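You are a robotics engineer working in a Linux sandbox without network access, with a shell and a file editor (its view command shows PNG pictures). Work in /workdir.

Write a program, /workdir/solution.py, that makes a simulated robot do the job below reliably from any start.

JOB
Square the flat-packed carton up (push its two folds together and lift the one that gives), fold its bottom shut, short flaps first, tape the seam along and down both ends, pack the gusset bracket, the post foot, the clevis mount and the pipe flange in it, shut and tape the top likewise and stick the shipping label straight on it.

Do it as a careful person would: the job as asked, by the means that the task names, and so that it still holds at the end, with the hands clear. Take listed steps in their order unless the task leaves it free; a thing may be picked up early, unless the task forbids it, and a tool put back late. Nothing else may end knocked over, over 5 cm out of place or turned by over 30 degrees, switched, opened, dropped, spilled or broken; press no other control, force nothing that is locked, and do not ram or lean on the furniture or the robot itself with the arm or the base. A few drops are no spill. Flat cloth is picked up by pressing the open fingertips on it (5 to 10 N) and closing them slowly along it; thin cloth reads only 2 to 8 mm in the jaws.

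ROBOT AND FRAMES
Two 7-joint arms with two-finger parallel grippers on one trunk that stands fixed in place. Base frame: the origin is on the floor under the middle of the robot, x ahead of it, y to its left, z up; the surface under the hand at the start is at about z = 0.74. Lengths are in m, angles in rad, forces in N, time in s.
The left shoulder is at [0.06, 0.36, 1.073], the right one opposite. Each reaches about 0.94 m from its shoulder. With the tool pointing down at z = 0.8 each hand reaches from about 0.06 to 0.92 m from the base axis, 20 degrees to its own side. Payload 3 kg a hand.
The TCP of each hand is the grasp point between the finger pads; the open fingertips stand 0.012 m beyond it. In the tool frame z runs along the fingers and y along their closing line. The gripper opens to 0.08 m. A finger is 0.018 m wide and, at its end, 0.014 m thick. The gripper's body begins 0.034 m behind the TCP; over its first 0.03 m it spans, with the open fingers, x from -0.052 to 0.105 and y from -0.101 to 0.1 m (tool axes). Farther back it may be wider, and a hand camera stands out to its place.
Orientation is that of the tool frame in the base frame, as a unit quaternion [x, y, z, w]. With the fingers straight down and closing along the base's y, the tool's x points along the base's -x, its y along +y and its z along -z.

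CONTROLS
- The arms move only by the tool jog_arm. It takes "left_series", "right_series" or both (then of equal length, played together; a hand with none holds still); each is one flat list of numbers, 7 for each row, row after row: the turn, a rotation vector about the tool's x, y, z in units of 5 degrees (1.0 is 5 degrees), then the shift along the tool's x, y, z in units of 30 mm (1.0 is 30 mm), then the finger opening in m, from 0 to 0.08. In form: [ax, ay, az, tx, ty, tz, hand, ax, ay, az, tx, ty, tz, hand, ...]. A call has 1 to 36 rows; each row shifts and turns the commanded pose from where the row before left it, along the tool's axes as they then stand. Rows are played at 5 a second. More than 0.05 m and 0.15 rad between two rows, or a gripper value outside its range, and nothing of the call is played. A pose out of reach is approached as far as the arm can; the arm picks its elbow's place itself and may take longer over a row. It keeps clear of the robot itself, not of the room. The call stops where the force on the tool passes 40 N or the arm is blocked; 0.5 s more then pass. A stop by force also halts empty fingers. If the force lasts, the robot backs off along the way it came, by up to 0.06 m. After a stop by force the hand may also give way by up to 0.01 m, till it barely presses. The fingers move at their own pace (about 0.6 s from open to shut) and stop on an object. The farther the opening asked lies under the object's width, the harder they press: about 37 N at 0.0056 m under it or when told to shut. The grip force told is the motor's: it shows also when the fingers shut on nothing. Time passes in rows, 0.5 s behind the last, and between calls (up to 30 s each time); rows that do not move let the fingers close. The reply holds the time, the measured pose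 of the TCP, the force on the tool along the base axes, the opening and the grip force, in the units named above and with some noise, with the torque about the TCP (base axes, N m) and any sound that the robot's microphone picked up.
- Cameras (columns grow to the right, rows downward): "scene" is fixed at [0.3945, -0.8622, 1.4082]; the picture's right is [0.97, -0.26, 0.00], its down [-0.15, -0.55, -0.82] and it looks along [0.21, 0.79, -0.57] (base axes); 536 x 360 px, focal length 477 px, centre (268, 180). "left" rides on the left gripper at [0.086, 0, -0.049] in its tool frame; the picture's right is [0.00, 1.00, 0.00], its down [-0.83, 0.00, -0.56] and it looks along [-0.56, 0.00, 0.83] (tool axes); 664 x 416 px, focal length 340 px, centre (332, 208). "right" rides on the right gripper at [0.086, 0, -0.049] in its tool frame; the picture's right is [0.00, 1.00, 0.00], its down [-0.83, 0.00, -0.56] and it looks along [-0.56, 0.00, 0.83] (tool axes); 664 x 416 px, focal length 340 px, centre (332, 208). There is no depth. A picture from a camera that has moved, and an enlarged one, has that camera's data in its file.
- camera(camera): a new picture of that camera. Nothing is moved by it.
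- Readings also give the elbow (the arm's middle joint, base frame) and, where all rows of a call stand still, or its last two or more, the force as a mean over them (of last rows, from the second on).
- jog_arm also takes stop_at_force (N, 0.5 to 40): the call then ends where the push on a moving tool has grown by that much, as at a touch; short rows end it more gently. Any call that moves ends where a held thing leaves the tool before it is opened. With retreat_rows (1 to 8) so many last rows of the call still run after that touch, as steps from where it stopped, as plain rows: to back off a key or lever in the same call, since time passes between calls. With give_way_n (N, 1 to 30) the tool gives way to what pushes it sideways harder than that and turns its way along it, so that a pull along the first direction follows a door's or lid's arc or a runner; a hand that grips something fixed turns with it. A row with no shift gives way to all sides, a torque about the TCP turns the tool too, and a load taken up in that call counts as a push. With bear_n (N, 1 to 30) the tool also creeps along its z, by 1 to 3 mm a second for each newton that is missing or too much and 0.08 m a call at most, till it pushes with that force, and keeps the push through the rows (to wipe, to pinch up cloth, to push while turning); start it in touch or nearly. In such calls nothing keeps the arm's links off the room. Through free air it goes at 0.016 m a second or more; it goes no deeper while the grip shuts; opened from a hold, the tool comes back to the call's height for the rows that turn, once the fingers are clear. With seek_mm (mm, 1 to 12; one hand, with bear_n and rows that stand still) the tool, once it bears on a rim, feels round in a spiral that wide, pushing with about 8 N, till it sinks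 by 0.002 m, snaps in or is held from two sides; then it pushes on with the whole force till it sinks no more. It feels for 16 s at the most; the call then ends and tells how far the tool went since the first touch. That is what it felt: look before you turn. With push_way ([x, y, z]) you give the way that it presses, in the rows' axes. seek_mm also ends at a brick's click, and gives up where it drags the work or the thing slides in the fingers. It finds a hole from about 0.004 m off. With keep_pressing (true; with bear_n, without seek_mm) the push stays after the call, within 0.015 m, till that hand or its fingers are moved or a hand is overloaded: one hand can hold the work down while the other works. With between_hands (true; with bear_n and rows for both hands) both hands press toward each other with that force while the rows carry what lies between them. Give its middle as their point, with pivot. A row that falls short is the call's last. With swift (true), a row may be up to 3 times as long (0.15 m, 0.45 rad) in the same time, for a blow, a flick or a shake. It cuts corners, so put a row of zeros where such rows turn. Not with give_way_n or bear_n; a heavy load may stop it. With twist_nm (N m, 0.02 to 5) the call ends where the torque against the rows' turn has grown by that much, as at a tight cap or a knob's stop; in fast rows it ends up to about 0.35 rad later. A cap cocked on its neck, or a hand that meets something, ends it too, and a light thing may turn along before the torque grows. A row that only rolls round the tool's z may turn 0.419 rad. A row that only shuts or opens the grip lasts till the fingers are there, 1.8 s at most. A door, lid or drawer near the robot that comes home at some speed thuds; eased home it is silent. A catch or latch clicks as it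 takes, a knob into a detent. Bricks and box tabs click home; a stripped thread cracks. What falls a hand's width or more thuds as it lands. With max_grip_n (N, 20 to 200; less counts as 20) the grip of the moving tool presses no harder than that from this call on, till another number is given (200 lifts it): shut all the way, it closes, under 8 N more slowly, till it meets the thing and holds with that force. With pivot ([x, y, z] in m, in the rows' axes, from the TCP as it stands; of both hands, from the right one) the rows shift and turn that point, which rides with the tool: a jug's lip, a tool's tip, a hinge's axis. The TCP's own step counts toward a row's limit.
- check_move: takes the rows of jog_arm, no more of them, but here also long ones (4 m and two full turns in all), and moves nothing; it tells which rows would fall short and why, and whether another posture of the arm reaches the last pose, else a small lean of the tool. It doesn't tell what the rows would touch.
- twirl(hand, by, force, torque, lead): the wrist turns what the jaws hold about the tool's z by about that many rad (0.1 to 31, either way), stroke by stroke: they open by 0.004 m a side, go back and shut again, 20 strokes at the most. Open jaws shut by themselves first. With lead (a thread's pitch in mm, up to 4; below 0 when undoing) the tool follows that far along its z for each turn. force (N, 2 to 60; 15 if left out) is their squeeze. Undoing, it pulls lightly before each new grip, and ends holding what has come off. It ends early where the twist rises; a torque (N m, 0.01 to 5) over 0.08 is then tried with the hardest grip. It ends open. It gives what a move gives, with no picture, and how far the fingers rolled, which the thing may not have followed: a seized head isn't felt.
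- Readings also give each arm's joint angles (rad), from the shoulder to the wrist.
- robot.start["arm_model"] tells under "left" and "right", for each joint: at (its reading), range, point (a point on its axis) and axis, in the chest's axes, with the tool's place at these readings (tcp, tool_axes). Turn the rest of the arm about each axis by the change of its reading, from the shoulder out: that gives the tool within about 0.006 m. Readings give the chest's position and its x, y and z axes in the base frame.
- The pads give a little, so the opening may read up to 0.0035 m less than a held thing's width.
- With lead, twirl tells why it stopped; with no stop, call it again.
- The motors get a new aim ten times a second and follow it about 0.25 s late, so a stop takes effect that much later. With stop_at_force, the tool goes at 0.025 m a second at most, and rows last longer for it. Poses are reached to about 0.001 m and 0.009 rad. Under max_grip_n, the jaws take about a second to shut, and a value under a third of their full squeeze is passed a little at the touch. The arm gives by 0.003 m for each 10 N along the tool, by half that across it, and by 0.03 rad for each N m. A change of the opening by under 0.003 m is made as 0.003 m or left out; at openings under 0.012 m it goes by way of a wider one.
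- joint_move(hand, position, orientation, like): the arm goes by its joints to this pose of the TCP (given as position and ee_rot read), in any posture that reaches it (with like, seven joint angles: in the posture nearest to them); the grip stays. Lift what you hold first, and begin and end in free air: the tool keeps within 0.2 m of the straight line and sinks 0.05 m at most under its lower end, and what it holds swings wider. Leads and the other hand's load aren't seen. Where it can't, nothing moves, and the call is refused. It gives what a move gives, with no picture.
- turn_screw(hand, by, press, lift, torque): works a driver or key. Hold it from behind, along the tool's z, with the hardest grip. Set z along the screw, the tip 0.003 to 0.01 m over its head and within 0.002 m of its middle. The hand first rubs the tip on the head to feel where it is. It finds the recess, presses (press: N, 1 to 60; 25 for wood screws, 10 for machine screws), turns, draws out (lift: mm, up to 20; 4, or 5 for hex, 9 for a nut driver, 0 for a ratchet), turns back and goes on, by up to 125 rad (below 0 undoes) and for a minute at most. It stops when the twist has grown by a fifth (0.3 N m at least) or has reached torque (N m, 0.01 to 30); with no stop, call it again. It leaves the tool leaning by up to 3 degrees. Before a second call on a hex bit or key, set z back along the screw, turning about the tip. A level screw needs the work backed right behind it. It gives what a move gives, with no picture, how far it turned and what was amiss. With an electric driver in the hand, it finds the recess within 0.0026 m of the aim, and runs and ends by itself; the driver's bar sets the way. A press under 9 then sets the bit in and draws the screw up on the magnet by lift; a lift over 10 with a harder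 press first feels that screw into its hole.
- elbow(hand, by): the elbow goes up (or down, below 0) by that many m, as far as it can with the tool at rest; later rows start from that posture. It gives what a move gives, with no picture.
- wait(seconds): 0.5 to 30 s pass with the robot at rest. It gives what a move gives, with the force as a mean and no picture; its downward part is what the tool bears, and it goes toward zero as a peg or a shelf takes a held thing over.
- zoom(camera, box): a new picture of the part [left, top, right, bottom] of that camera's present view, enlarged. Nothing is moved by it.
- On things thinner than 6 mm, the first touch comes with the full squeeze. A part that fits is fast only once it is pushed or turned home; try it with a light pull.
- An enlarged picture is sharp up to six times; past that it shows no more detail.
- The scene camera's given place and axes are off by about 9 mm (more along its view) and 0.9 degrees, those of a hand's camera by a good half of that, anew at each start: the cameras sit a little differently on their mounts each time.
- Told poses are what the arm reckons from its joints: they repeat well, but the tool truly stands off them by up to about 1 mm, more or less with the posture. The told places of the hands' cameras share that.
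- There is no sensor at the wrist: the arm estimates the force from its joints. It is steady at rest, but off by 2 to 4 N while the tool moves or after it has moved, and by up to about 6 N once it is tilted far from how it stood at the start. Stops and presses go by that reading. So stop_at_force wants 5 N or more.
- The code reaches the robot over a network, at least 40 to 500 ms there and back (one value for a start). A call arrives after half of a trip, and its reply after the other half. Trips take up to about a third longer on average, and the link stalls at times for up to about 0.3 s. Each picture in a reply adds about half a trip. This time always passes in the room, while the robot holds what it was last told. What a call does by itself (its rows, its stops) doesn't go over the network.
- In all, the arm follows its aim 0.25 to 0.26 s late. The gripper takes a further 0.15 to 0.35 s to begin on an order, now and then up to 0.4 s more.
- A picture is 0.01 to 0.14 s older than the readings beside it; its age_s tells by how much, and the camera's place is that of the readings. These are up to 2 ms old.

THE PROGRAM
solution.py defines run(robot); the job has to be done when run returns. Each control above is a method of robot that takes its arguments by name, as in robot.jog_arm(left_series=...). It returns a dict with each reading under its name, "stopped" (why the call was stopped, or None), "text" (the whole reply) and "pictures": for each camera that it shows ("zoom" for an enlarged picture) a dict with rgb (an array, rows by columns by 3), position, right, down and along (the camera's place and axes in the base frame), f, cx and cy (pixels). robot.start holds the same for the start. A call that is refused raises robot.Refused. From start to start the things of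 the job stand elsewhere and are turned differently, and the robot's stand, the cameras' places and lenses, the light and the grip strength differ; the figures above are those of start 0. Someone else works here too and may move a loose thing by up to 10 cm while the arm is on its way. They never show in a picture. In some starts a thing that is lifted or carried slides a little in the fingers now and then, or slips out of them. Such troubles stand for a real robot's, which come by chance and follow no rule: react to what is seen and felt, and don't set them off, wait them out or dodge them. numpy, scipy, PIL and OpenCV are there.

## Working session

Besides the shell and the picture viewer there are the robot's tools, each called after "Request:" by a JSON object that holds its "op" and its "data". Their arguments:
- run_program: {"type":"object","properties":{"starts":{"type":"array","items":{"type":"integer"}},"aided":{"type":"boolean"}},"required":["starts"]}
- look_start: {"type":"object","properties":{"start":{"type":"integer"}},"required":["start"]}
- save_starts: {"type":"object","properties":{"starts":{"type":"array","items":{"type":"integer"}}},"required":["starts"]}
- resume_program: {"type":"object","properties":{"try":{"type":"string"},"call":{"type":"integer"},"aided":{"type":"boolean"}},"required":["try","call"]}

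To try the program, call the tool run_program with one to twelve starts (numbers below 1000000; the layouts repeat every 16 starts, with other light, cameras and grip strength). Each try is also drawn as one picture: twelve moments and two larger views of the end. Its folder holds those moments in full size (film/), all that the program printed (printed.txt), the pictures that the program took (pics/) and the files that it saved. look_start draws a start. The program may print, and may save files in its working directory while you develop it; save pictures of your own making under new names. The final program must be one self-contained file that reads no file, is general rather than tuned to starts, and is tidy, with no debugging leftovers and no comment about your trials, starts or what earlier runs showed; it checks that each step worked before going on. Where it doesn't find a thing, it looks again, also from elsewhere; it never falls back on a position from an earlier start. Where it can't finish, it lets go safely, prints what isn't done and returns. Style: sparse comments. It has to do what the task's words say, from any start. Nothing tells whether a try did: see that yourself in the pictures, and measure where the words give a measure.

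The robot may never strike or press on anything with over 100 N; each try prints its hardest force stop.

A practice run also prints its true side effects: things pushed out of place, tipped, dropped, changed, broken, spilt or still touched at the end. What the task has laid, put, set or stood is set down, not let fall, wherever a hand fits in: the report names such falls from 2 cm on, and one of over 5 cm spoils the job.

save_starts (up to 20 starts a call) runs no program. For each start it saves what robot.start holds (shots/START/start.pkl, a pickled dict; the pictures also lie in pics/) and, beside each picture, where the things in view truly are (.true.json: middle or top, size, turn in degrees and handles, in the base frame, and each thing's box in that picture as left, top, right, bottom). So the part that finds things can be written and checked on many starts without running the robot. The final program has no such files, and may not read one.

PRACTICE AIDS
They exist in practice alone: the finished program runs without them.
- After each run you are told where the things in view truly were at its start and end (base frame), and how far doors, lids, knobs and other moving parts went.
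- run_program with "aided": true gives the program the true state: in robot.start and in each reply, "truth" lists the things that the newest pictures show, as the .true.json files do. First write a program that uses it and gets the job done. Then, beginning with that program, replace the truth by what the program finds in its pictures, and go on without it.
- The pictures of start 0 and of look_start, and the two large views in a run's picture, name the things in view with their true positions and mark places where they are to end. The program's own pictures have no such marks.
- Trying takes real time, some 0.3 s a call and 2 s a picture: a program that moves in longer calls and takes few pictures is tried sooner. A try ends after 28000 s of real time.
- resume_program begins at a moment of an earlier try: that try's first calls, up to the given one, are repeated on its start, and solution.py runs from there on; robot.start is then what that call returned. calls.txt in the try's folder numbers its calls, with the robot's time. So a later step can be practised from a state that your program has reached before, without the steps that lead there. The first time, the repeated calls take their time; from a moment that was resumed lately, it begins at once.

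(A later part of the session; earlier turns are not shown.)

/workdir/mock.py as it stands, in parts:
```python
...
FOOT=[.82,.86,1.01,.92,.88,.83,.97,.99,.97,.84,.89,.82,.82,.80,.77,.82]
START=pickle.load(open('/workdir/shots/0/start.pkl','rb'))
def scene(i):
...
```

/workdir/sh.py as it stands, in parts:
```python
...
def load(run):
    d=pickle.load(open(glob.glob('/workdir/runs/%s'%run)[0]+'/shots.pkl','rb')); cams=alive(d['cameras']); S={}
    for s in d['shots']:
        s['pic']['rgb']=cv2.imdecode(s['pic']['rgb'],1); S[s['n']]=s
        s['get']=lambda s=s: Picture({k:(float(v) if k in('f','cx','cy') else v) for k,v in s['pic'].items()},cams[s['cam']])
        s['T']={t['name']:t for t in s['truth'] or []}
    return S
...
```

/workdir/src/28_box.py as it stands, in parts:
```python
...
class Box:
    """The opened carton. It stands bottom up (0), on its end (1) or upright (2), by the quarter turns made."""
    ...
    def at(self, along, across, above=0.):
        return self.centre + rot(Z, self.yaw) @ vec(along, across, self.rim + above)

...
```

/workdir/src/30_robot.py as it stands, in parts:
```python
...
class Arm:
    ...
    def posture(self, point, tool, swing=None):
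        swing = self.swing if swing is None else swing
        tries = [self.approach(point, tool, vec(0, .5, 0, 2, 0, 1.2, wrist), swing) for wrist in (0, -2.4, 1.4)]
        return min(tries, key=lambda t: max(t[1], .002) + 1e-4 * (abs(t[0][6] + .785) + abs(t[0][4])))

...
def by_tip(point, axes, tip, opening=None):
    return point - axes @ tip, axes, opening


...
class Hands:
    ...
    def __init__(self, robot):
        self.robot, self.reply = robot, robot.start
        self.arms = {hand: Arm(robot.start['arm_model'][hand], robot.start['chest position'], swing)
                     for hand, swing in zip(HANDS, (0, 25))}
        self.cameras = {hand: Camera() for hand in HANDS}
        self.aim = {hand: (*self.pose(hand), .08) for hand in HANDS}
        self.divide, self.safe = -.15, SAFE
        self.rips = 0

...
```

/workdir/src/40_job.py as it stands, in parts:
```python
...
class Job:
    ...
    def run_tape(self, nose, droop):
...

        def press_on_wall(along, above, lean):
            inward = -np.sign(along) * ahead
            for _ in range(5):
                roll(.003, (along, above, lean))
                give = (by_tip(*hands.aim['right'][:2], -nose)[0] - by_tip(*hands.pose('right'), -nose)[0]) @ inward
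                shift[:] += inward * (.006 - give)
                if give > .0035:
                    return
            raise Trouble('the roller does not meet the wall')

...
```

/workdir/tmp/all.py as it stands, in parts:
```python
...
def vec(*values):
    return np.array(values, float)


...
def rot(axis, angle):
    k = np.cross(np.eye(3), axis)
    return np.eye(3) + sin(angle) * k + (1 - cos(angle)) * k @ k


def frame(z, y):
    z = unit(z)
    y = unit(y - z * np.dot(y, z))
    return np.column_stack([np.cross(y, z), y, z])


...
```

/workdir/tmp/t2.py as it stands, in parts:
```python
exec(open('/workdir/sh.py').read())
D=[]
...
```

View /workdir/tmp/a.png

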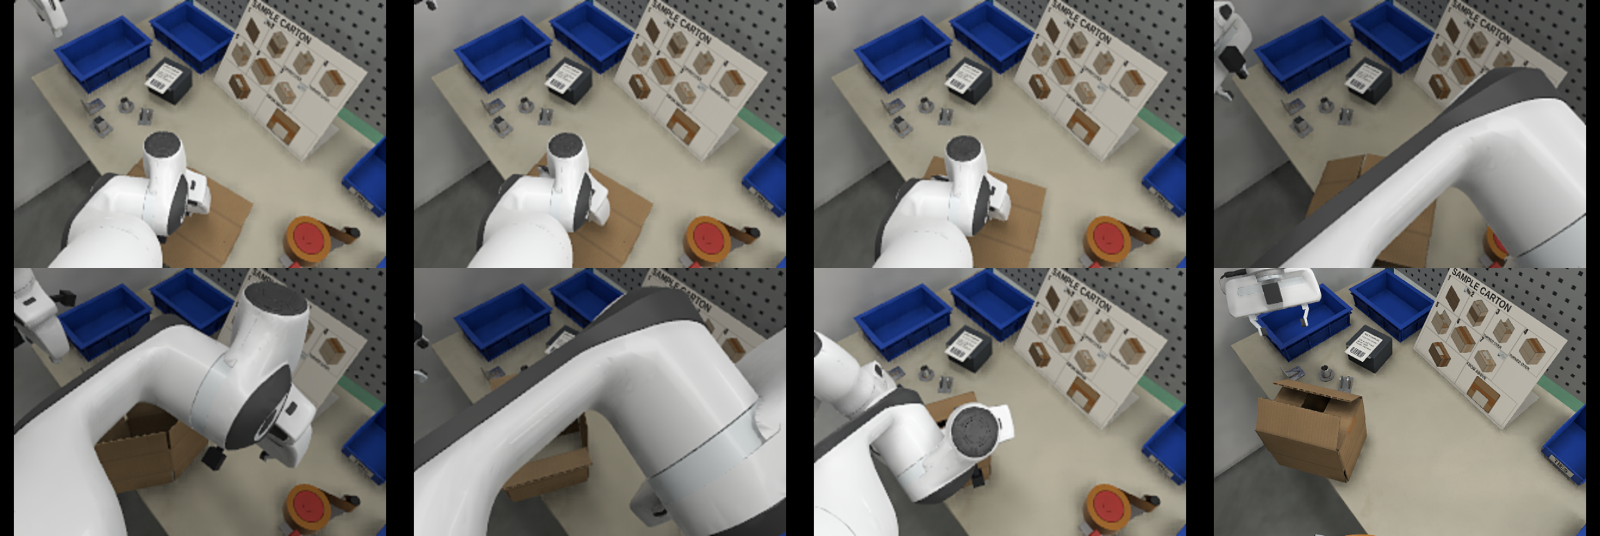

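```bash
cd /workdir; for s in 0 5 10; do echo == $s; awk '/run_tape/{f=1} /put_gun_back/{f=0} f' runs/053_start$s/log.txt | grep -v "out of reach\|  Q " | cut -d' ' -f1,3- | sed 's/  */ /g; s/press_on_//; s/heard: //' | cut -c1-75 | tr '\n' ';'; echo; done; python3 - <<'E'
import cv2,numpy as np
I=[cv2.imread('/workdir/runs/%s/film.png'%r)[600:] for r in ('056_start2','057_start15')]; cv2.imwrite('/workdir/tmp/a.png',np.vstack(I))
E
```

```text
== 0
215 run_tape;218 > rip;218 T wall [115 -1 -51] shift [0 0 0] F [ 7 3 -7] [-2 2 11];219 > rip, rip;220 > rip;221 T top [95 -1 9] shift [1 0 0] F [1 3 3] [ 0 1 10];222 > rip, rip;225 > rip, rip, rip, rip;227 > rip;227 T wall [-116 -1 -20] shift [1 0 0] F [-6 3 -7] [4 0 9];228 > rip, rip;229 > snap;426 run_tape;429 > rip;429 T wall [115 -1 -51] shift [0 0 0] F [ 6 2 -7] [-2 1 8];430 > rip, rip;431 > rip;432 T top [94 0 9] shift [1 0 0] F [0 1 1] [-4 2 8];433 > rip, rip;436 > rip, rip, rip, rip;438 > rip;438 T wall [-118 -1 -20] shift [1 0 0] F [-8 2 -5] [2 0 9];439 > rip, rip, snap, rip;440 > snap;
== 5
235 run_tape;238 > rip;238 T wall [115 -1 -49] shift [0 0 0] F [ 8 1 -4] [-1 0 11];239 > rip, rip;241 T top [96 0 9] shift [1 0 0] F [ 2 0 -4] [ 0 -1 9];242 T top [96 0 8] shift [ 1 0 -2] F [3 0 5] [ 1 -1 8];243 > rip, rip;246 > rip, rip, rip, rip;248 > rip;248 T wall [-115 1 -21] shift [ 1 0 -2] F [-4 0 -4] [ 1 -2 8];249 T wall [-114 1 -22] shift [ 4 0 -2] F [-6 0 -4] [ 3 -2 8];250 > rip, rip;251 > snap;461 run_tape;462 > hardest press of base, trunk or arm so far: 70 N;463 > hardest press of base, trunk or arm so far: 70 N;464 > rip;464 > hardest press of base, trunk or arm so far: 70 N;464 T wall [115 -2 -51] shift [0 0 0] F [ 7 0 -4] [-2 1 9];465 > rip, rip;465 > hardest press of base, trunk or arm so far: 70 N;466 > rip;466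 > hardest press of base, trunk or arm so far: 70 N;467 > hardest press of base, trunk or arm so far: 70 N;467 T top [95 -1 8] shift [1 0 0] F [ 2 0 -2] [-2 1 9];468 > hardest press of base, trunk or arm so far: 70 N;468 T top [95 -1 8] shift [ 1 0 -2] F [2 0 1] [-1 1 9];469 > rip, rip;469 > hardest press of base, trunk or arm so far: 70 N;470 > hardest press of base, trunk or arm so far: 70 N;471 > hardest press of base, trunk or arm so far: 70 N;472 > rip, rip, rip, rip;472 > hardest press of base, trunk or arm so far: 70 N;473 > hardest press of base, trunk or arm so far: 70 N;474 > rip;474 > hardest press of base, trunk or arm so far: 70 N;474 T wall [-117 0 -21] shift [ 1 0 -2] F [-6 1 -3] [ 0 -3 10];475 > rip, rip, snap, rip;475 > hardest press of base, trunk or arm so far: 70 N;476 > snap;476 > hardest press of base, trunk or arm so far: 70 N;477 > hardest press of base, trunk or arm so far: 70 N;478 > hardest press of base, trunk or arm so far: 70 N;479 > hardest press of base, trunk or arm so far: 70 N;
== 10
199 run_tape;202 > rip;202 T wall [116 -1 -51] shift [0 0 0] F [ 6 -7 -4] [-2 -1 10];203 > rip;204 > rip;205 T top [94 -1 9] shift [2 0 0] F [ 2 -5 5] [ 1 -1 8];206 > rip, rip;209 > rip, rip, rip, rip;211 > rip;211 T wall [-115 0 -20] shift [2 0 0] F [-2 -5 -2] [ 1 -1 10];212 > rip, rip;213 > snap;410 run_tape;413 > rip;413 T wall [116 0 -49] shift [0 0 0] F [ 5 -6 -4] [-1 3 10];414 > rip, rip;415 > rip;416 T top [96 0 9] shift [2 0 0] F [ 3 -8 2] [-1 2 10];417 > rip, rip;420 > rip, rip, rip, rip;422 > rip;422 T wall [-116 -1 -20] shift [2 0 0] F [-6 -6 -2] [ 2 -1 8];423 > rip, rip, snap, rip;424 > snap;
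```

View /workdir/tmp/a.png

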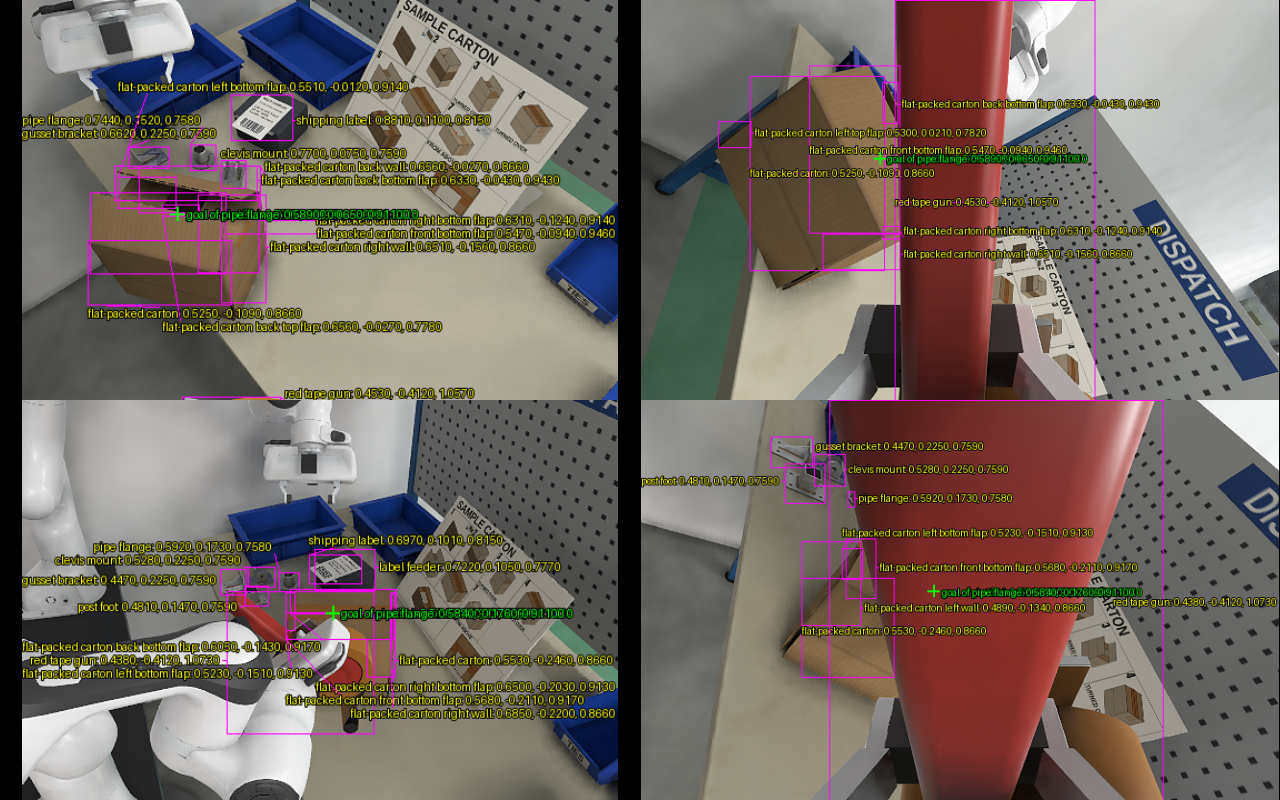

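```bash
cd /workdir; cat > tmp/t3.py <<'E'
exec(open('/workdir/sh.py').read())
S=pickle.load(open('/workdir/shots/0/start.pkl','rb')); A=Arm(S['arm_model']['right'],S['chest position'],25)
nose=vec(-.179,-.038,0)
def ok(x,y,yaw,th,turns,along,above,lean,sw):
    b=Box(turns,x,y,yaw); p,R,_=by_tip(b.at(along,0,above),rot(Z,yaw)@rot(Y,-lean)@frame(Y,X)@rot(Y,-th),rot(Y,th)@nose)
    q,e=A.posture(p,R,sw); return e<.001 and .55<q[3]<2.9 and q[5]>-.4 and abs(q[:,None]-A.limits).min()>.08
def edge(f,a,b):
    for _ in range(6):
        m=(a+b)/2
        if f(m): a=m
        else: b=m
    return a
for y in (-.18,-.14):
  for yaw in (-25,-30,-35,-40):
    o=[]
    for th in (10,0,-10):
        hi=edge(lambda x:all(ok(x,y,yaw,th,t,.128,a,-25,25) for t,a in((0,.01),(2,-.047))),.55,.75)
        lo=edge(lambda x:all(any(ok(x,y,yaw,th,t,al,ab,le,sw) for sw in(45,25,70)) for t in(0,2) for al,ab,le in((-.126,-.012,56),(-.113,-.053,58))),.68,.45)
        o.append('th%d %.3f-%.3f'%(th,lo,hi))
    print(y,yaw,*o)
E
python3 tmp/t3.py; python3 - <<'E'
import pickle
print([(i,round(s['edge'],2),s['gun'].round(2)[1],s['label'].round(2)[:2].tolist()) for i in range(16) for s in [pickle.load(open('/workdir/tmp/scene%d.pkl'%i,'rb'))]].__repr__().replace('np.float64',''))
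E
```

```text
-0.18 -25 th10 0.597-0.703 th0 0.569-0.712 th-10 0.569-0.719
-0.18 -30 th10 0.655-0.725 th0 0.569-0.734 th-10 0.551-0.741
-0.18 -35 th10 0.680-0.747 th0 0.597-0.747 th-10 0.540-0.747
-0.18 -40 th10 0.680-0.747 th0 0.680-0.747 th-10 0.529-0.747
-0.14 -25 th10 0.623-0.706 th0 0.547-0.716 th-10 0.536-0.722
-0.14 -30 th10 0.680-0.728 th0 0.572-0.738 th-10 0.522-0.741
-0.14 -35 th10 0.680-0.747 th0 0.648-0.747 th-10 0.511-0.747
-0.14 -40 th10 0.680-0.747 th0 0.680-0.747 th-10 0.547-0.747
[(0, (0.4), (-0.57), [0.7, 0.06]), (1, (0.4), (-0.46), [0.68, 0.22]), (2, (0.55), (-0.53), [0.88, 0.11]), (3, (0.5), (-0.57), [0.8, 0.06]), (4, (0.45), (-0.57), [0.75, 0.06]), (5, (0.4), (-0.52), [0.7, 0.11]), (6, (0.5), (-0.57), [0.78, 0.03]), (7, (0.55), (-0.57), [0.85, 0.06]), (8, (0.5), (-0.55), [0.84, 0.02]), (9, (0.45), (-0.59), [0.77, 0.08]), (10, (0.45), (-0.57), [0.75, 0.06]), (11, (0.45), (-0.61), [0.79, 0.04]), (12, (0.35), (-0.44), [0.67, 0.18]), (13, (0.4), (-0.52), [0.76, 0.09]), (14, (0.35), (-0.52), [0.65, 0.11]), (15, (0.4), (-0.49), [0.7, 0.1])]
```

```bash
cd /workdir && wc -l src/*.py && cat src/10_base.py src/30_robot.py
```

```text
   75 src/10_base.py
  227 src/20_vision.py
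  147 src/25_things.py
   68 src/28_box.py
  194 src/30_robot.py
  746 src/40_job.py
 1457 total
"""Squares up a flat-packed carton, tapes its bottom, packs four parts, tapes its top and labels it."""
import itertools
import re

import cv2
import numpy as np
from scipy.spatial.transform import Rotation

X, Y, Z = np.eye(3)
HANDS = ('left', 'right')
SIDE = {'left': 1, 'right': -1}
TABLE = .74


class Trouble(Exception):
    """A step did not come out as it should."""


# ---------------------------------------------------------------- geometry (angles in degrees)

def vec(*values):
    return np.array(values, float)


def unit(v):
    return np.asarray(v, float) / np.linalg.norm(v)


def sin(angle):
    return np.sin(np.radians(angle))


def cos(angle):
    return np.cos(np.radians(angle))


def heading(v):
    return np.degrees(np.arctan2(v[1], v[0]))


def wrap(angle, period=360):
    return (angle + period / 2) % period - period / 2


def rot(axis, angle):
    k = np.cross(np.eye(3), axis)
    return np.eye(3) + sin(angle) * k + (1 - cos(angle)) * k @ k


def frame(z, y):
    z = unit(z)
    y = unit(y - z * np.dot(y, z))
    return np.column_stack([np.cross(y, z), y, z])


def down(yaw=0):
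    """Fingers straight down; at yaw 0 they close along y and the camera is on the robot's side."""
    return rot(Z, yaw) @ np.diag([-1., 1, -1])


def at_height(p, z):
    return vec(p[0], p[1], z)


def block(xs, ys, zs):
    return np.array(list(itertools.product(xs, ys, zs)), float)


def cylinder(x, y, radius, zs):
    return np.array([(x + radius * cos(a), y + radius * sin(a), z) for a in range(0, 360, 15) for z in zs])


def placed(solids, x, y, yaw):
    turn = rot(Z, yaw).T
    return [solid @ turn + (x, y, TABLE) for solid in solids]


# ---------------------------------------------------------------- arms and hands

SAFE = 1.07
JOINT_ROOM = vec(.1, .1, .1, .15, .1, .3, .5)
CAMERA_PLACE = vec(.086, 0, -.049)
CAMERA_AXES = np.column_stack([Y, unit((-.8275, 0, -.5614)), unit((-.5614, 0, .8275))])


class Arm:
    def __init__(self, model, chest, swing):
        self.home, self.limits, self.swing = vec(*model['at']), np.array(model['range']), swing
        self.points, self.axes = np.add(model['point'], chest), np.array([unit(axis) for axis in model['axis']])
        self.tcp, self.tool = np.add(model['tcp'], chest), Rotation.from_matrix(np.transpose(model['tool_axes'])).as_matrix()

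    def forward(self, angles):
        turn, shift, points, axes = np.eye(3), np.zeros(3), [], []
        steps = Rotation.from_rotvec(self.axes * (angles - self.home)[:, None]).as_matrix()
        for point, axis, step in zip(self.points, self.axes, steps):
            points.append(turn @ point + shift)
            axes.append(turn @ axis)
            turn, shift = turn @ step, shift + turn @ (point - step @ point)
        return turn @ self.tcp + shift, turn @ self.tool, np.array(points), np.array(axes)

    def approach(self, point, tool, angles, swing):
        """Joint angles for the pose, with the elbow leaning right by swing, and the miss that is left."""
        for _ in range(60):
            tcp, now, points, axes = self.forward(angles)
            line = unit(points[5] - points[0])
            side = unit(np.cross(line, Z))
            normal = side * cos(swing) - np.cross(side, line) * sin(swing)
            elbow = np.r_[np.cross(axes[:3], points[3] - points[:3]) @ normal, 0, 0, 0, 0]
            slopes = np.vstack([np.cross(axes, tcp - points).T, .3 * axes.T, .3 * elbow])
            miss = np.r_[point - tcp, .3 * Rotation.from_matrix(tool @ now.T).as_rotvec(),
                         .3 * (points[0] - points[3]) @ normal]
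            if abs(miss).max() < 3e-4:
                break
            step = np.linalg.solve(slopes.T @ slopes + 3e-4 * np.eye(7), slopes.T @ miss)
            angles = np.clip(angles + step * min(1, .25 / (abs(step).max() + 1e-9)), *self.limits.T)
        return angles, np.linalg.norm(miss[:6])

    def posture(self, point, tool, swing=None):
        swing = self.swing if swing is None else swing
        tries = [self.approach(point, tool, vec(0, .5, 0, 2, 0, 1.2, wrist), swing) for wrist in (0, -2.4, 1.4)]
        return min(tries, key=lambda t: max(t[1], .002) + 1e-4 * (abs(t[0][6] + .785) + abs(t[0][4])))

    def reaches(self, point, tool):
        angles, miss = self.posture(point, tool)
        return miss < .001 and angles[3] > .6 and (abs(angles[:, None] - self.limits).min(axis=1) > JOINT_ROOM).all()


def between(first, second, share):
    """The pose a share of the way from the first to the second, with the second's opening."""
    turn = Rotation.from_matrix(first[1].T @ second[1]).as_rotvec()
    return first[0] + (second[0] - first[0]) * share, first[1] @ Rotation.from_rotvec(turn * share).as_matrix(), second[2]


def by_tip(point, axes, tip, opening=None):
    return point - axes @ tip, axes, opening


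def shifted(pose, shift, opening=None):
    return pose[0] + shift, pose[1], opening


class Hands:
    """Moves the hands through poses (point, axes, opening); what is None or left out stays as it is."""

    def __init__(self, robot):
        self.robot, self.reply = robot, robot.start
        self.arms = {hand: Arm(robot.start['arm_model'][hand], robot.start['chest position'], swing)
                     for hand, swing in zip(HANDS, (0, 25))}
        self.cameras = {hand: Camera() for hand in HANDS}
        self.aim = {hand: (*self.pose(hand), .08) for hand in HANDS}
        self.divide, self.safe = -.15, SAFE
        self.rips = 0

    def pose(self, hand):
        return vec(*self.reply[hand + '_position']), Rotation.from_quat(self.reply[hand + '_ee_rot']).as_matrix()

    def force(self, hand):
        return vec(*self.reply[hand + '_force'])

    def opening(self, hand):
        return self.reply[hand + '_opening']

    def holds(self, hand, width):
        return max(width - .005, width * .4) < self.opening(hand) < width + .004

    def go(self, step=.045, turn=8, tip=np.zeros(3), feel=None, bear=None, **ways):
        """The tool point `tip` goes by rows of at most step and turn. Gives True where it ended at a felt touch."""
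        ways = {hand: way if isinstance(way, list) else [way] for hand, way in ways.items()}
        last = {hand: by_tip(*self.aim[hand][:2], -tip, self.aim[hand][2]) for hand in ways}
        rows = {hand: [] for hand in ways}
        for k in range(max(map(len, ways.values()))):
            goal, count = {}, 1
            for hand, way in ways.items():
                given = (*way[min(k, len(way) - 1)], None, None)
                goal[hand] = tuple(old if new is None else new for old, new in zip(last[hand], given))
                distance = np.linalg.norm(goal[hand][0] - last[hand][0])
                angle = Rotation.from_matrix(last[hand][1].T @ goal[hand][1]).magnitude()
                needed = max(distance / step, np.degrees(angle) / turn, (distance + angle * np.linalg.norm(tip)) / .048)
                count = max(count, int(np.ceil(needed - 1e-6)))
            for hand in ways:
                steps = [between(last[hand], goal[hand], (n + 1) / count) for n in range(count)]
                rows[hand] += [by_tip(point, axes, tip, opening) for point, axes, opening in steps]
            last = goal
        options = {name: value for name, value in (('stop_at_force', feel), ('bear_n', bear)) if value}
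        return self.play(rows, options)

    def play(self, rows, options):
        """Where an arm falls a little short of a row, the rest is played from where it got."""
        part = {hand: way[:36] for hand, way in rows.items()}
        series = {hand + '_series': self.series(hand, way) for hand, way in part.items()}
        self.reply = self.robot.jog_arm(**series, **options)
        text, stopped, played = self.reply['text'], self.reply['stopped'], min(map(len, part.values()))
        self.rips += ''.join(re.findall(r'heard:.*', text)).count('rip')
        hitch = re.search(r'(?:stopped in row|out of reach.*?row) (\d+).*', text)
        played = min(played, int(hitch[1])) if hitch else played
        for hand, way in part.items():
            unsure = hitch or stopped or 'bear_n' in options
            self.aim[hand] = (*self.pose(hand), way[played - 1][2]) if unsure else way[-1]
        if 'as much as was asked' in text:
            return True
        if hitch or stopped:
            behind = max(np.linalg.norm(self.aim[hand][0] - way[played - 1][0]) for hand, way in part.items())
            if not hitch or not re.search('blocked|out of reach', hitch[0]) or behind > .035:
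                raise Trouble(hitch[0] if hitch else stopped)
        rest = {hand: way[played:] for hand, way in rows.items() if way[played:]}
        return bool(rest) and self.go(step=.049, turn=8.4, feel=options.get('stop_at_force'), bear=options.get('bear_n'), **rest)

    def series(self, hand, way):
        numbers = []
        for (point, axes, _), (goal, turned, opening) in zip([self.aim[hand]] + way, way):
            turn = np.degrees(Rotation.from_matrix(axes.T @ turned).as_rotvec())
            numbers += [*turn / 5, *axes.T @ (goal - point) / .03, opening]
        return [float(number) for number in numbers]

    def grip(self, **openings):
        self.go(**{hand: [(None, None, opening)] * 3 for hand, opening in openings.items()})

    def swing(self, hand, point, axes, elbow=None):
        """A move by the joints, through free air."""
        angles, _ = self.arms[hand].posture(point, axes, elbow)
        try:
            self.reply = self.robot.joint_move(hand=hand, position=point.tolist(), like=angles.tolist(),
                                               orientation=Rotation.from_matrix(axes).as_quat().tolist())
        except self.robot.Refused as refusal:
            raise Trouble(f'the {hand} arm cannot get there ({refusal})')
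        self.aim[hand] = (*(self.pose(hand) if self.reply['stopped'] else (point, axes)), self.aim[hand][2])
        if self.reply['stopped']:
            raise Trouble(self.reply['stopped'])

    def beside(self, hand, point, room=.22):
        side = SIDE[hand]
        return vec(point[0], self.divide + side * max(side * (point[1] - self.divide), room), max(point[2], self.safe))

    def withdraw(self, *hands, room=.22):
        """Straight up, then out to each hand's own side."""
        points = {hand: self.aim[hand][0] for hand in hands or HANDS}
        ways = {hand: [(at_height(point, max(point[2], self.safe - .02)),), (self.beside(hand, point, room),)]
                for hand, point in points.items() if np.linalg.norm(self.beside(hand, point, room) - point) > .005}
        try:
            if ways:
                self.go(**ways)
        except Trouble:
            for hand in ways:
                self.swing(hand, self.beside(hand, self.aim[hand][0], room), self.aim[hand][1])

    def above(self, **poses):
        self.withdraw(*poses)
        for hand in set(HANDS) - set(poses):
            self.withdraw(hand, room=.38)
        for hand, pose in poses.items():
            self.swing(hand, self.beside(hand, pose[0]), pose[1])
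        self.go(**{hand: (at_height(pose[0], max(pose[0][2], self.safe - .02)), *pose[1:]) for hand, pose in poses.items()})

    def picture(self, hand):
        return Picture(self.robot.camera(camera=hand)['pictures'][hand], self.cameras[hand])

    def view(self, hand, eye, target, yaw):
        """A picture of the target from the eye, or from as near to it as the arm gets with ease."""
        shoulder = at_height(self.arms[hand].points[0], eye[2])
        for _ in range(12):
            axes = frame(target - eye, rot(Z, yaw) @ Y)
            axes = np.column_stack([axes[:, 1], -axes[:, 0], axes[:, 2]]) @ CAMERA_AXES.T
            point = eye - axes @ CAMERA_PLACE
            if self.arms[hand].reaches(point, axes):
                break
            eye = eye + .025 * unit(shoulder - eye)
        self.swing(hand, point, axes)
        self.go(**{hand: [(None, None, .08)] * 2})
        return self.picture(hand)
```

```bash
cd /workdir && sed -n 1,330p src/40_job.py
```

```text
# ---------------------------------------------------------------- the job

WORK_YAW = -30
SWEEP = np.hypot(LONG + SHORT, 2 * (HALF_WALL + FLAP)) / 2
LEFT_VIEWS = [('left', vec(.42, .14, 1.22), vec(.62, .12, TABLE), 0), ('left', vec(.58, .3, 1.15), vec(.58, .08, TABLE), -90),
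              ('left', vec(.4, .3, 1.1), vec(.55, .2, TABLE), -20), ('left', vec(.62, .1, 1.12), vec(.6, .1, TABLE), -60)]
RIGHT_VIEWS = [('right', vec(.42, -.48, 1.22), vec(.62, -.45, TABLE), 0), ('right', vec(.55, -.58, 1.15), vec(.72, -.55, TABLE), 0),
               ('right', vec(.6, -.65, 1.15), vec(.6, -.4, TABLE), 90)]


def along_fold(lying):
    return vec(cos(lying[2]), sin(lying[2]), 0)


def flat_middle(lying):
    return at_height(lying, TABLE) + along_fold(lying) * (LONG + SHORT) / 2


def apart(first, second):
    return np.hypot(*np.subtract(first[:2], second[:2]))


def slant(yaw):
    """Fingers pointing 45 degrees down along yaw, one over the other, the camera on the right."""
    return rot(Z, yaw) @ frame((1, 0, -1), -Z)


class Job:
    def __init__(self, robot):
        self.hands = Hands(robot)
        self.edge = self.crates = self.gun = self.label = self.lying = self.box = None
        self.work = self.opening_place = None
        self.parts, self.packed = {}, []

    def attempt(self, action, *arguments, times=3):
        for left in reversed(range(times)):
            try:
                return action(*arguments)
            except Trouble as trouble:
                if not left:
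                    raise
                print('Trying again:', trouble)

    def work_on_box(self, action, expected, fault, times=3):
        """Acts and measures the carton, again and again while fault(pictures) names something amiss."""
        def once():
            try:
                action()
            except Trouble as trouble:
                print('Interrupted:', trouble)
            amiss = fault(self.look_at_box(*expected()))
            if amiss:
                raise Trouble(amiss)
        self.attempt(once, times=times)

    # ------------------------------------------------------------ looking

    def seek(self, what, find, views, pictures=()):
        """What find makes of the pictures, with further views added until it finds something."""
        pictures, views = list(pictures), list(views)
        while True:
            found = find(pictures) if pictures else None
            if found is not None:
                return found
            if not views:
                raise Trouble(f'the {what} is not to be seen')
            self.hands.withdraw(views[0][0])
            pictures.append(self.hands.view(*views.pop(0)))

    def survey(self):
        """Finds everything, and learns the cameras' mounts from the flat carton's outline."""
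        hands = self.hands
        hands.go(**{hand: (at_height(hands.aim[hand][0], SAFE),) for hand in HANDS})
        seen = {hand: [hands.view(*views[0])] for hand, views in zip(HANDS, (LEFT_VIEWS, RIGHT_VIEWS))}
        lying = self.seek('carton', lambda pictures: find_flat_carton(pictures, 0), LEFT_VIEWS[1:] + RIGHT_VIEWS[1:],
                          seen['left'] + seen['right'])
        middle = flat_middle(lying)
        for hand, side in SIDE.items():
            seen[hand].append(hands.view(hand, middle + (-.17, .03 * side, .38), middle + .02 * X, 0))
            seen[hand].append(hands.view(hand, middle + (-.06, .2 * side, .42), middle, -90 * side))
            if hand == 'left':
                left = [seen[hand][0], hands.view(*LEFT_VIEWS[1])]
        pictures = seen['left'] + seen['right']
        self.lying, found = fit(lying_carton, lying, (.02, .02, 5), pictures, Picture.card, (14, 10, 6, 4, 3, 3),
                                list(hands.cameras.values()))
        if found < .7:
            raise Trouble('the flat carton is not clearly seen')
        self.edge = find_edge(pictures)
        self.crates = find_crates(pictures + left) & (MAP[..., 0] > self.edge)
        self.gun = self.seek('tape gun', find_gun, RIGHT_VIEWS[1:], seen['right'][:2])
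        self.label = self.seek('label', find_label, LEFT_VIEWS[2:], left)
        self.look_for_parts(LEFT_VIEWS[2:], left)
        self.plan_places()

    def plan_places(self):
        ahead = max(self.edge + .078, .48 + .26 * self.edge)
        self.work = vec(ahead, max(-.18, self.gun[1] + .3, ahead - .785), 0)
        self.opening_place = vec(max(self.edge - .025, .39), max(-.165, self.gun[1] + .425),
                                 np.interp(self.edge, (.45, .55), (-40, -50)))
        self.hands.divide = self.work[1]

    def look_for_parts(self, views, pictures=()):
        names = [name for name in PARTS if name not in self.packed]

        def on_table(x, y):
            return (self.edge < x < self.edge + .4 and -.3 < y < .5 and apart((x - .02, y), self.label) > .085
                    and (self.box is None or apart((x, y), self.box.centre) > .1))

        def find(pictures):
            found = find_parts(pictures, names, on_table)
            self.parts = found
            return found if len(found) == len(names) and len(pictures) > 1 else None

        self.seek('whole set of parts', find, views, pictures)

    def side_view(self, hand, target):
        eye, yaw = ((-.1, .3, 1.17), -70) if hand == 'left' else ((.07, -.4, 1.17), 100)
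        self.hands.withdraw(hand)
        return self.hands.view(hand, at_height(target, 0) + eye, target, yaw)

    def side_views(self, target):
        self.hands.withdraw()
        self.side_view('right', target)
        return [self.side_view('left', target), self.hands.picture('right')]

    def look_at_lying(self, expected):
        pictures = self.side_views(flat_middle(expected))
        guess = rough_fit(lying_carton, expected, (.08, .08, 25, 35), pictures, Picture.card)
        self.lying, found = fit(lying_carton, guess, (.02, .02, 5, 10), pictures, Picture.card)
        if found < .6:
            raise Trouble('the lying carton is not clearly seen')

    def look_at_box(self, *expected):
        """Measures the carton, starting from each of the expected states."""
        pictures = self.side_views(at_height(expected[0].centre, expected[0].middle))
        results = []
        for box in expected:
            def shape(*values):
                return Box(box.turns, *values).solids()
            guess = rough_fit(shape, box.values(), (.06, .06, 20, 30 * (box.turns == 0), 70, 70, 70, 70), pictures, Picture.card)
            values, found = fit(shape, guess, (.02, .02, 5, 10, 10, 10, 10, 10), pictures, Picture.card)
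            results.append((Box(box.turns, *values), found))
            if found > .85:
                break
        box = best_of(results, .6)
        if box is None:
            raise Trouble('the carton is not clearly seen')
        self.box = box
        self.hands.safe = 1 if box.turns == 2 else SAFE
        return pictures

    def follow_box(self, *pictures):
        """Corrects the carton's place while a hand is busy."""
        box = self.box

        def moved(*place):
            return Box(box.turns, *place, *box.values()[3:])
        place, found = fit(lambda *place: moved(*place).solids(), box.values()[:3], (.01, .01, 3), pictures, Picture.card)
        if found < .4:
            raise Trouble('the carton is not where it was')
        self.box = moved(*place)

    def heights(self, without, *boxes):
        solids = [solid for name, place in self.parts.items() if name != without
                  for solid in placed(PARTS[name].solids, *place)]
        solids += [solid for box in boxes if box for solid in box.solids()]
        return relief(self.crates, solids + placed(FEEDER, *self.label))

    # ------------------------------------------------------------ handling the parts

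    def reaches_down_to(self, pose):
        return all(self.hands.arms['left'].reaches(point, pose[1]) for point in (pose[0], at_height(pose[0], 1)))

    def choose_grip(self, name, place, heights, packing, tight=True):
        """A (turn, tilt, rise, play) for which the hand is clear; with packing, one that suits the part's slot."""
        kind = PARTS[name]
        period = (kind.period if packing else min(kind.period, 180)) or 30
        yaws = [wrap(place[2] + kind.across + turn + 90) - 90 for turn in range(0, 360, period)]
        yaws.sort(key=lambda yaw: abs(yaw + 100))
        tilts = (kind.tilt, kind.tilt + 8) if packing else (0, 15, -15, 25, -25)
        fits = ((.02, .003), (.009, 0), (.008, -.005))[:3 if tight else 1]
        for (play, margin), rise, yaw, tilt in itertools.product(fits, (0, .003, .006), yaws, tilts):
            grip = yaw - place[2], tilt, rise, play
            pose = kind.grip_pose(place, *grip)
            if headroom(heights, pose, margin) > .001 and self.reaches_down_to(pose):
                return grip
        return None

    def take_part(self, name, grip):
        hands, kind = self.hands, PARTS[name]
        pose = kind.grip_pose(self.parts[name], *grip)
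        hands.withdraw('left')
        hands.swing('left', at_height(pose[0], 1), pose[1])
        for height in (.11, .03):
            hands.go(left=[shifted(pose, height * Z, pose[2])] * 3)
            place, found = refit(kind.solids, self.parts[name], [hands.picture('left')], Picture.metal,
                                 (16, 10, 6, 4, 3), kind.period > 0)
            if found < .25 or apart(place, self.parts[name]) > .012:
                raise Trouble(f'the {name} is not where it was')
            self.parts[name] = place
            pose = kind.grip_pose(place, *grip)
        hands.go(left=pose, step=.01, feel=10)
        hands.grip(left=0)
        if not hands.holds('left', kind.width) or hands.pose('left')[0][2] > pose[0][2] + .005:
            hands.grip(left=pose[2])
            raise Trouble(f'the {name} is not gripped')

    def carry(self, name, yaws, tilt, goal, height, lean=np.eye(3)):
        """Lifts the held part and takes it over the goal, turning between the two yaws."""
        hands = self.hands
        start = at_height(hands.aim['left'][0], height)
        hands.go(left=(start,), step=.025)
        way = [(start + (at_height(goal, height) - start) * share, down(np.interp(share, (0, 1), yaws)) @ rot(Y, tilt))
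               for share in (.25, .5, .75, 1)]
        hands.go(left=way[:2] + [(point, lean @ axes) for point, axes in way[2:]], step=.03)
        if not hands.holds('left', PARTS[name].width):
            raise Trouble(f'the {name} has left the fingers')

    def handle(self, action, name):
        """Runs action(name); after a failure the part is put down, if still held, and looked for afresh."""
        hands = self.hands

        def once():
            if name not in self.parts:
                self.look_for_parts(LEFT_VIEWS)
            try:
                action(name)
            except Trouble:
                if hands.aim['left'][2] == 0 and hands.holds('left', PARTS[name].width):
                    self.set_down(name, self.parts[name])
                hands.grip(left=PARTS[name].width + .02)
                self.parts.pop(name, None)
                raise
        self.attempt(once, times=5)

    def set_down(self, name, place):
        hands, kind = self.hands, PARTS[name]
        point, start = placed([kind.grip], *place)[0], hands.aim['left'][0]
        if apart(point, start) > .02:
            hands.go(left=[(at_height(start, .95),), (at_height(point, .95),)], step=.03)
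        hands.go(left=(at_height(hands.aim['left'][0], point[2] + .02),), step=.02)
        hands.go(left=(hands.aim['left'][0] - .022 * Z,), step=.004, feel=6)
        hands.grip(left=kind.width + .02)
        hands.go(left=(hands.aim['left'][0] + .1 * Z,))

    def open_boxes(self):
        """Wherever the carton may stand while it is packed."""
        return [self.box] if self.box else [Box(2, *self.work[:2] + (ahead, .02), WORK_YAW, 90, -69, -69, -69, -69)
                                            for ahead in (-.02, 0, .015)]

    def in_the_way(self, name, place, heights, tight=True):
        if self.box is None:
            middles = flat_middle(self.opening_place), (flat_middle(self.opening_place) + flat_middle(self.lying)) / 2
            if apart(place, middles[0]) < SWEEP + .05 or apart(place, middles[1]) < SWEEP + .01 or apart(place, self.work) < .24:
                return True
        return self.choose_grip(name, place, heights, True, tight) is None

    def park(self, name):
        """Sets a part down on the nearest free spot from which it can be packed."""
        kind, place = PARTS[name], self.parts[name]
        now, later = self.heights(name, self.box), self.heights(name, *self.open_boxes())
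        grip = self.choose_grip(name, place, now, False)
        if grip is None and self.box:
            grip = self.choose_grip(name, place, self.heights(name, self.box.having(-125, *SIDES)), False)
        if grip is None:
            raise Trouble(f'there is no room to grip the {name}')
        free = cv2.distanceTransform((later <= TABLE).astype('u1'), cv2.DIST_L2, 3) * CELL > kind.radius + .004
        spots = block(np.arange(self.edge + .045, self.edge + .3, .01), np.arange(0, .4, .015), [0])
        spots = sorted(spots[free[cell(spots)]], key=lambda spot: apart(spot, place))
        yaw = place[2] + grip[0]
        for spot, turned in itertools.product(spots, sorted(range(-180, 1, 45), key=lambda other: abs(other - yaw))):
            goal = vec(*spot[:2], turned - grip[0] if kind.period else 0)
            pose = kind.grip_pose(goal, turned - goal[2], *grip[1:3], .02)
            if headroom(now, pose) > .002 and not self.in_the_way(name, goal, later, False) and self.reaches_down_to(pose):
                break
        else:
            raise Trouble(f'there is no free spot for the {name}')
        self.take_part(name, grip)
        way = np.linspace(at_height(place, 0), spot, 20)[:, None] + cylinder(0, 0, .05, [0])
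        self.carry(name, (yaw, turned), grip[1], pose[0], pose[0][2] + now[cell(way)].max() - TABLE + .02)
        self.set_down(name, goal)
        self.parts[name] = goal

    def make_room(self):
        def clear(name):
            if self.in_the_way(name, self.parts[name], self.heights(name, *self.open_boxes())):
                self.park(name)
        for name in sorted(PARTS, key=lambda name: -self.parts[name][1]):
            self.handle(clear, name)

    # ------------------------------------------------------------ squaring up

    def slide_flat(self):
        """Draws the flat carton under the fingertips to where both its folds are free."""
        hands, goal = self.hands, self.opening_place
        start, end = at_height(flat_middle(self.lying), TABLE + .027), at_height(flat_middle(goal), TABLE + .027)
        yaw = self.lying[2] + 90
        hands.withdraw()
        hands.above(right=(start, down(yaw), .08))
        hands.go(right=(start + .02 * Z,))
        hands.go(right=(start,), step=.008)
        hands.go(right=[(start,)] * 4, bear=10)
        start = hands.aim['right'][0]
        end[2] = start[2]
        hands.go(right=[(start + (end - start) * .7,), (end, down(goal[2] + 90))], step=.012, turn=4, bear=10)
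        hands.go(right=(hands.aim['right'][0] + .03 * Z,), step=.01)
        self.look_at_lying(vec(*goal, 2))

    def unfold(self):
        """Pushes the folds together and lifts the right one, past square, as the card springs back."""
        hands, turn = self.hands, rot(Z, self.lying[2] + 90)
        fold = at_height(self.lying, TABLE)

        def poses(corner, squeeze=.012, lift=0.):
            tilt = np.clip(corner - 42, 11, 33)
            left = vec(0, -squeeze / 2, max(.004, .0015 + .018 * sin(tilt)) + lift)
            right = vec(0, .001 + squeeze / 2 - LONG - SHORT * cos(corner), .0093 + SHORT * sin(corner) + lift)
            return (by_tip(fold + turn @ left, turn @ rot(X, -tilt) @ down(-90), vec(-.009, 0, .012), .05),
                    by_tip(fold + turn @ right, turn @ rot(X, 18) @ down(-90), vec(.009, 0, .012), .05))

        def go(step, *way):
            hands.go(step=step, **dict(zip(HANDS, map(list, zip(*way)))))

        hands.above(**dict(zip(HANDS, poses(0, -.016))))
        go(.045, poses(0, -.016, .03))
        go(.008, poses(0, -.016))
        go(.005, poses(0))
        go(.012, *[poses(corner, lift=np.clip(corner - 32, 0, 8) * .0004) for corner in [*range(4, 85, 4), *range(78, 31, -6)]])
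```

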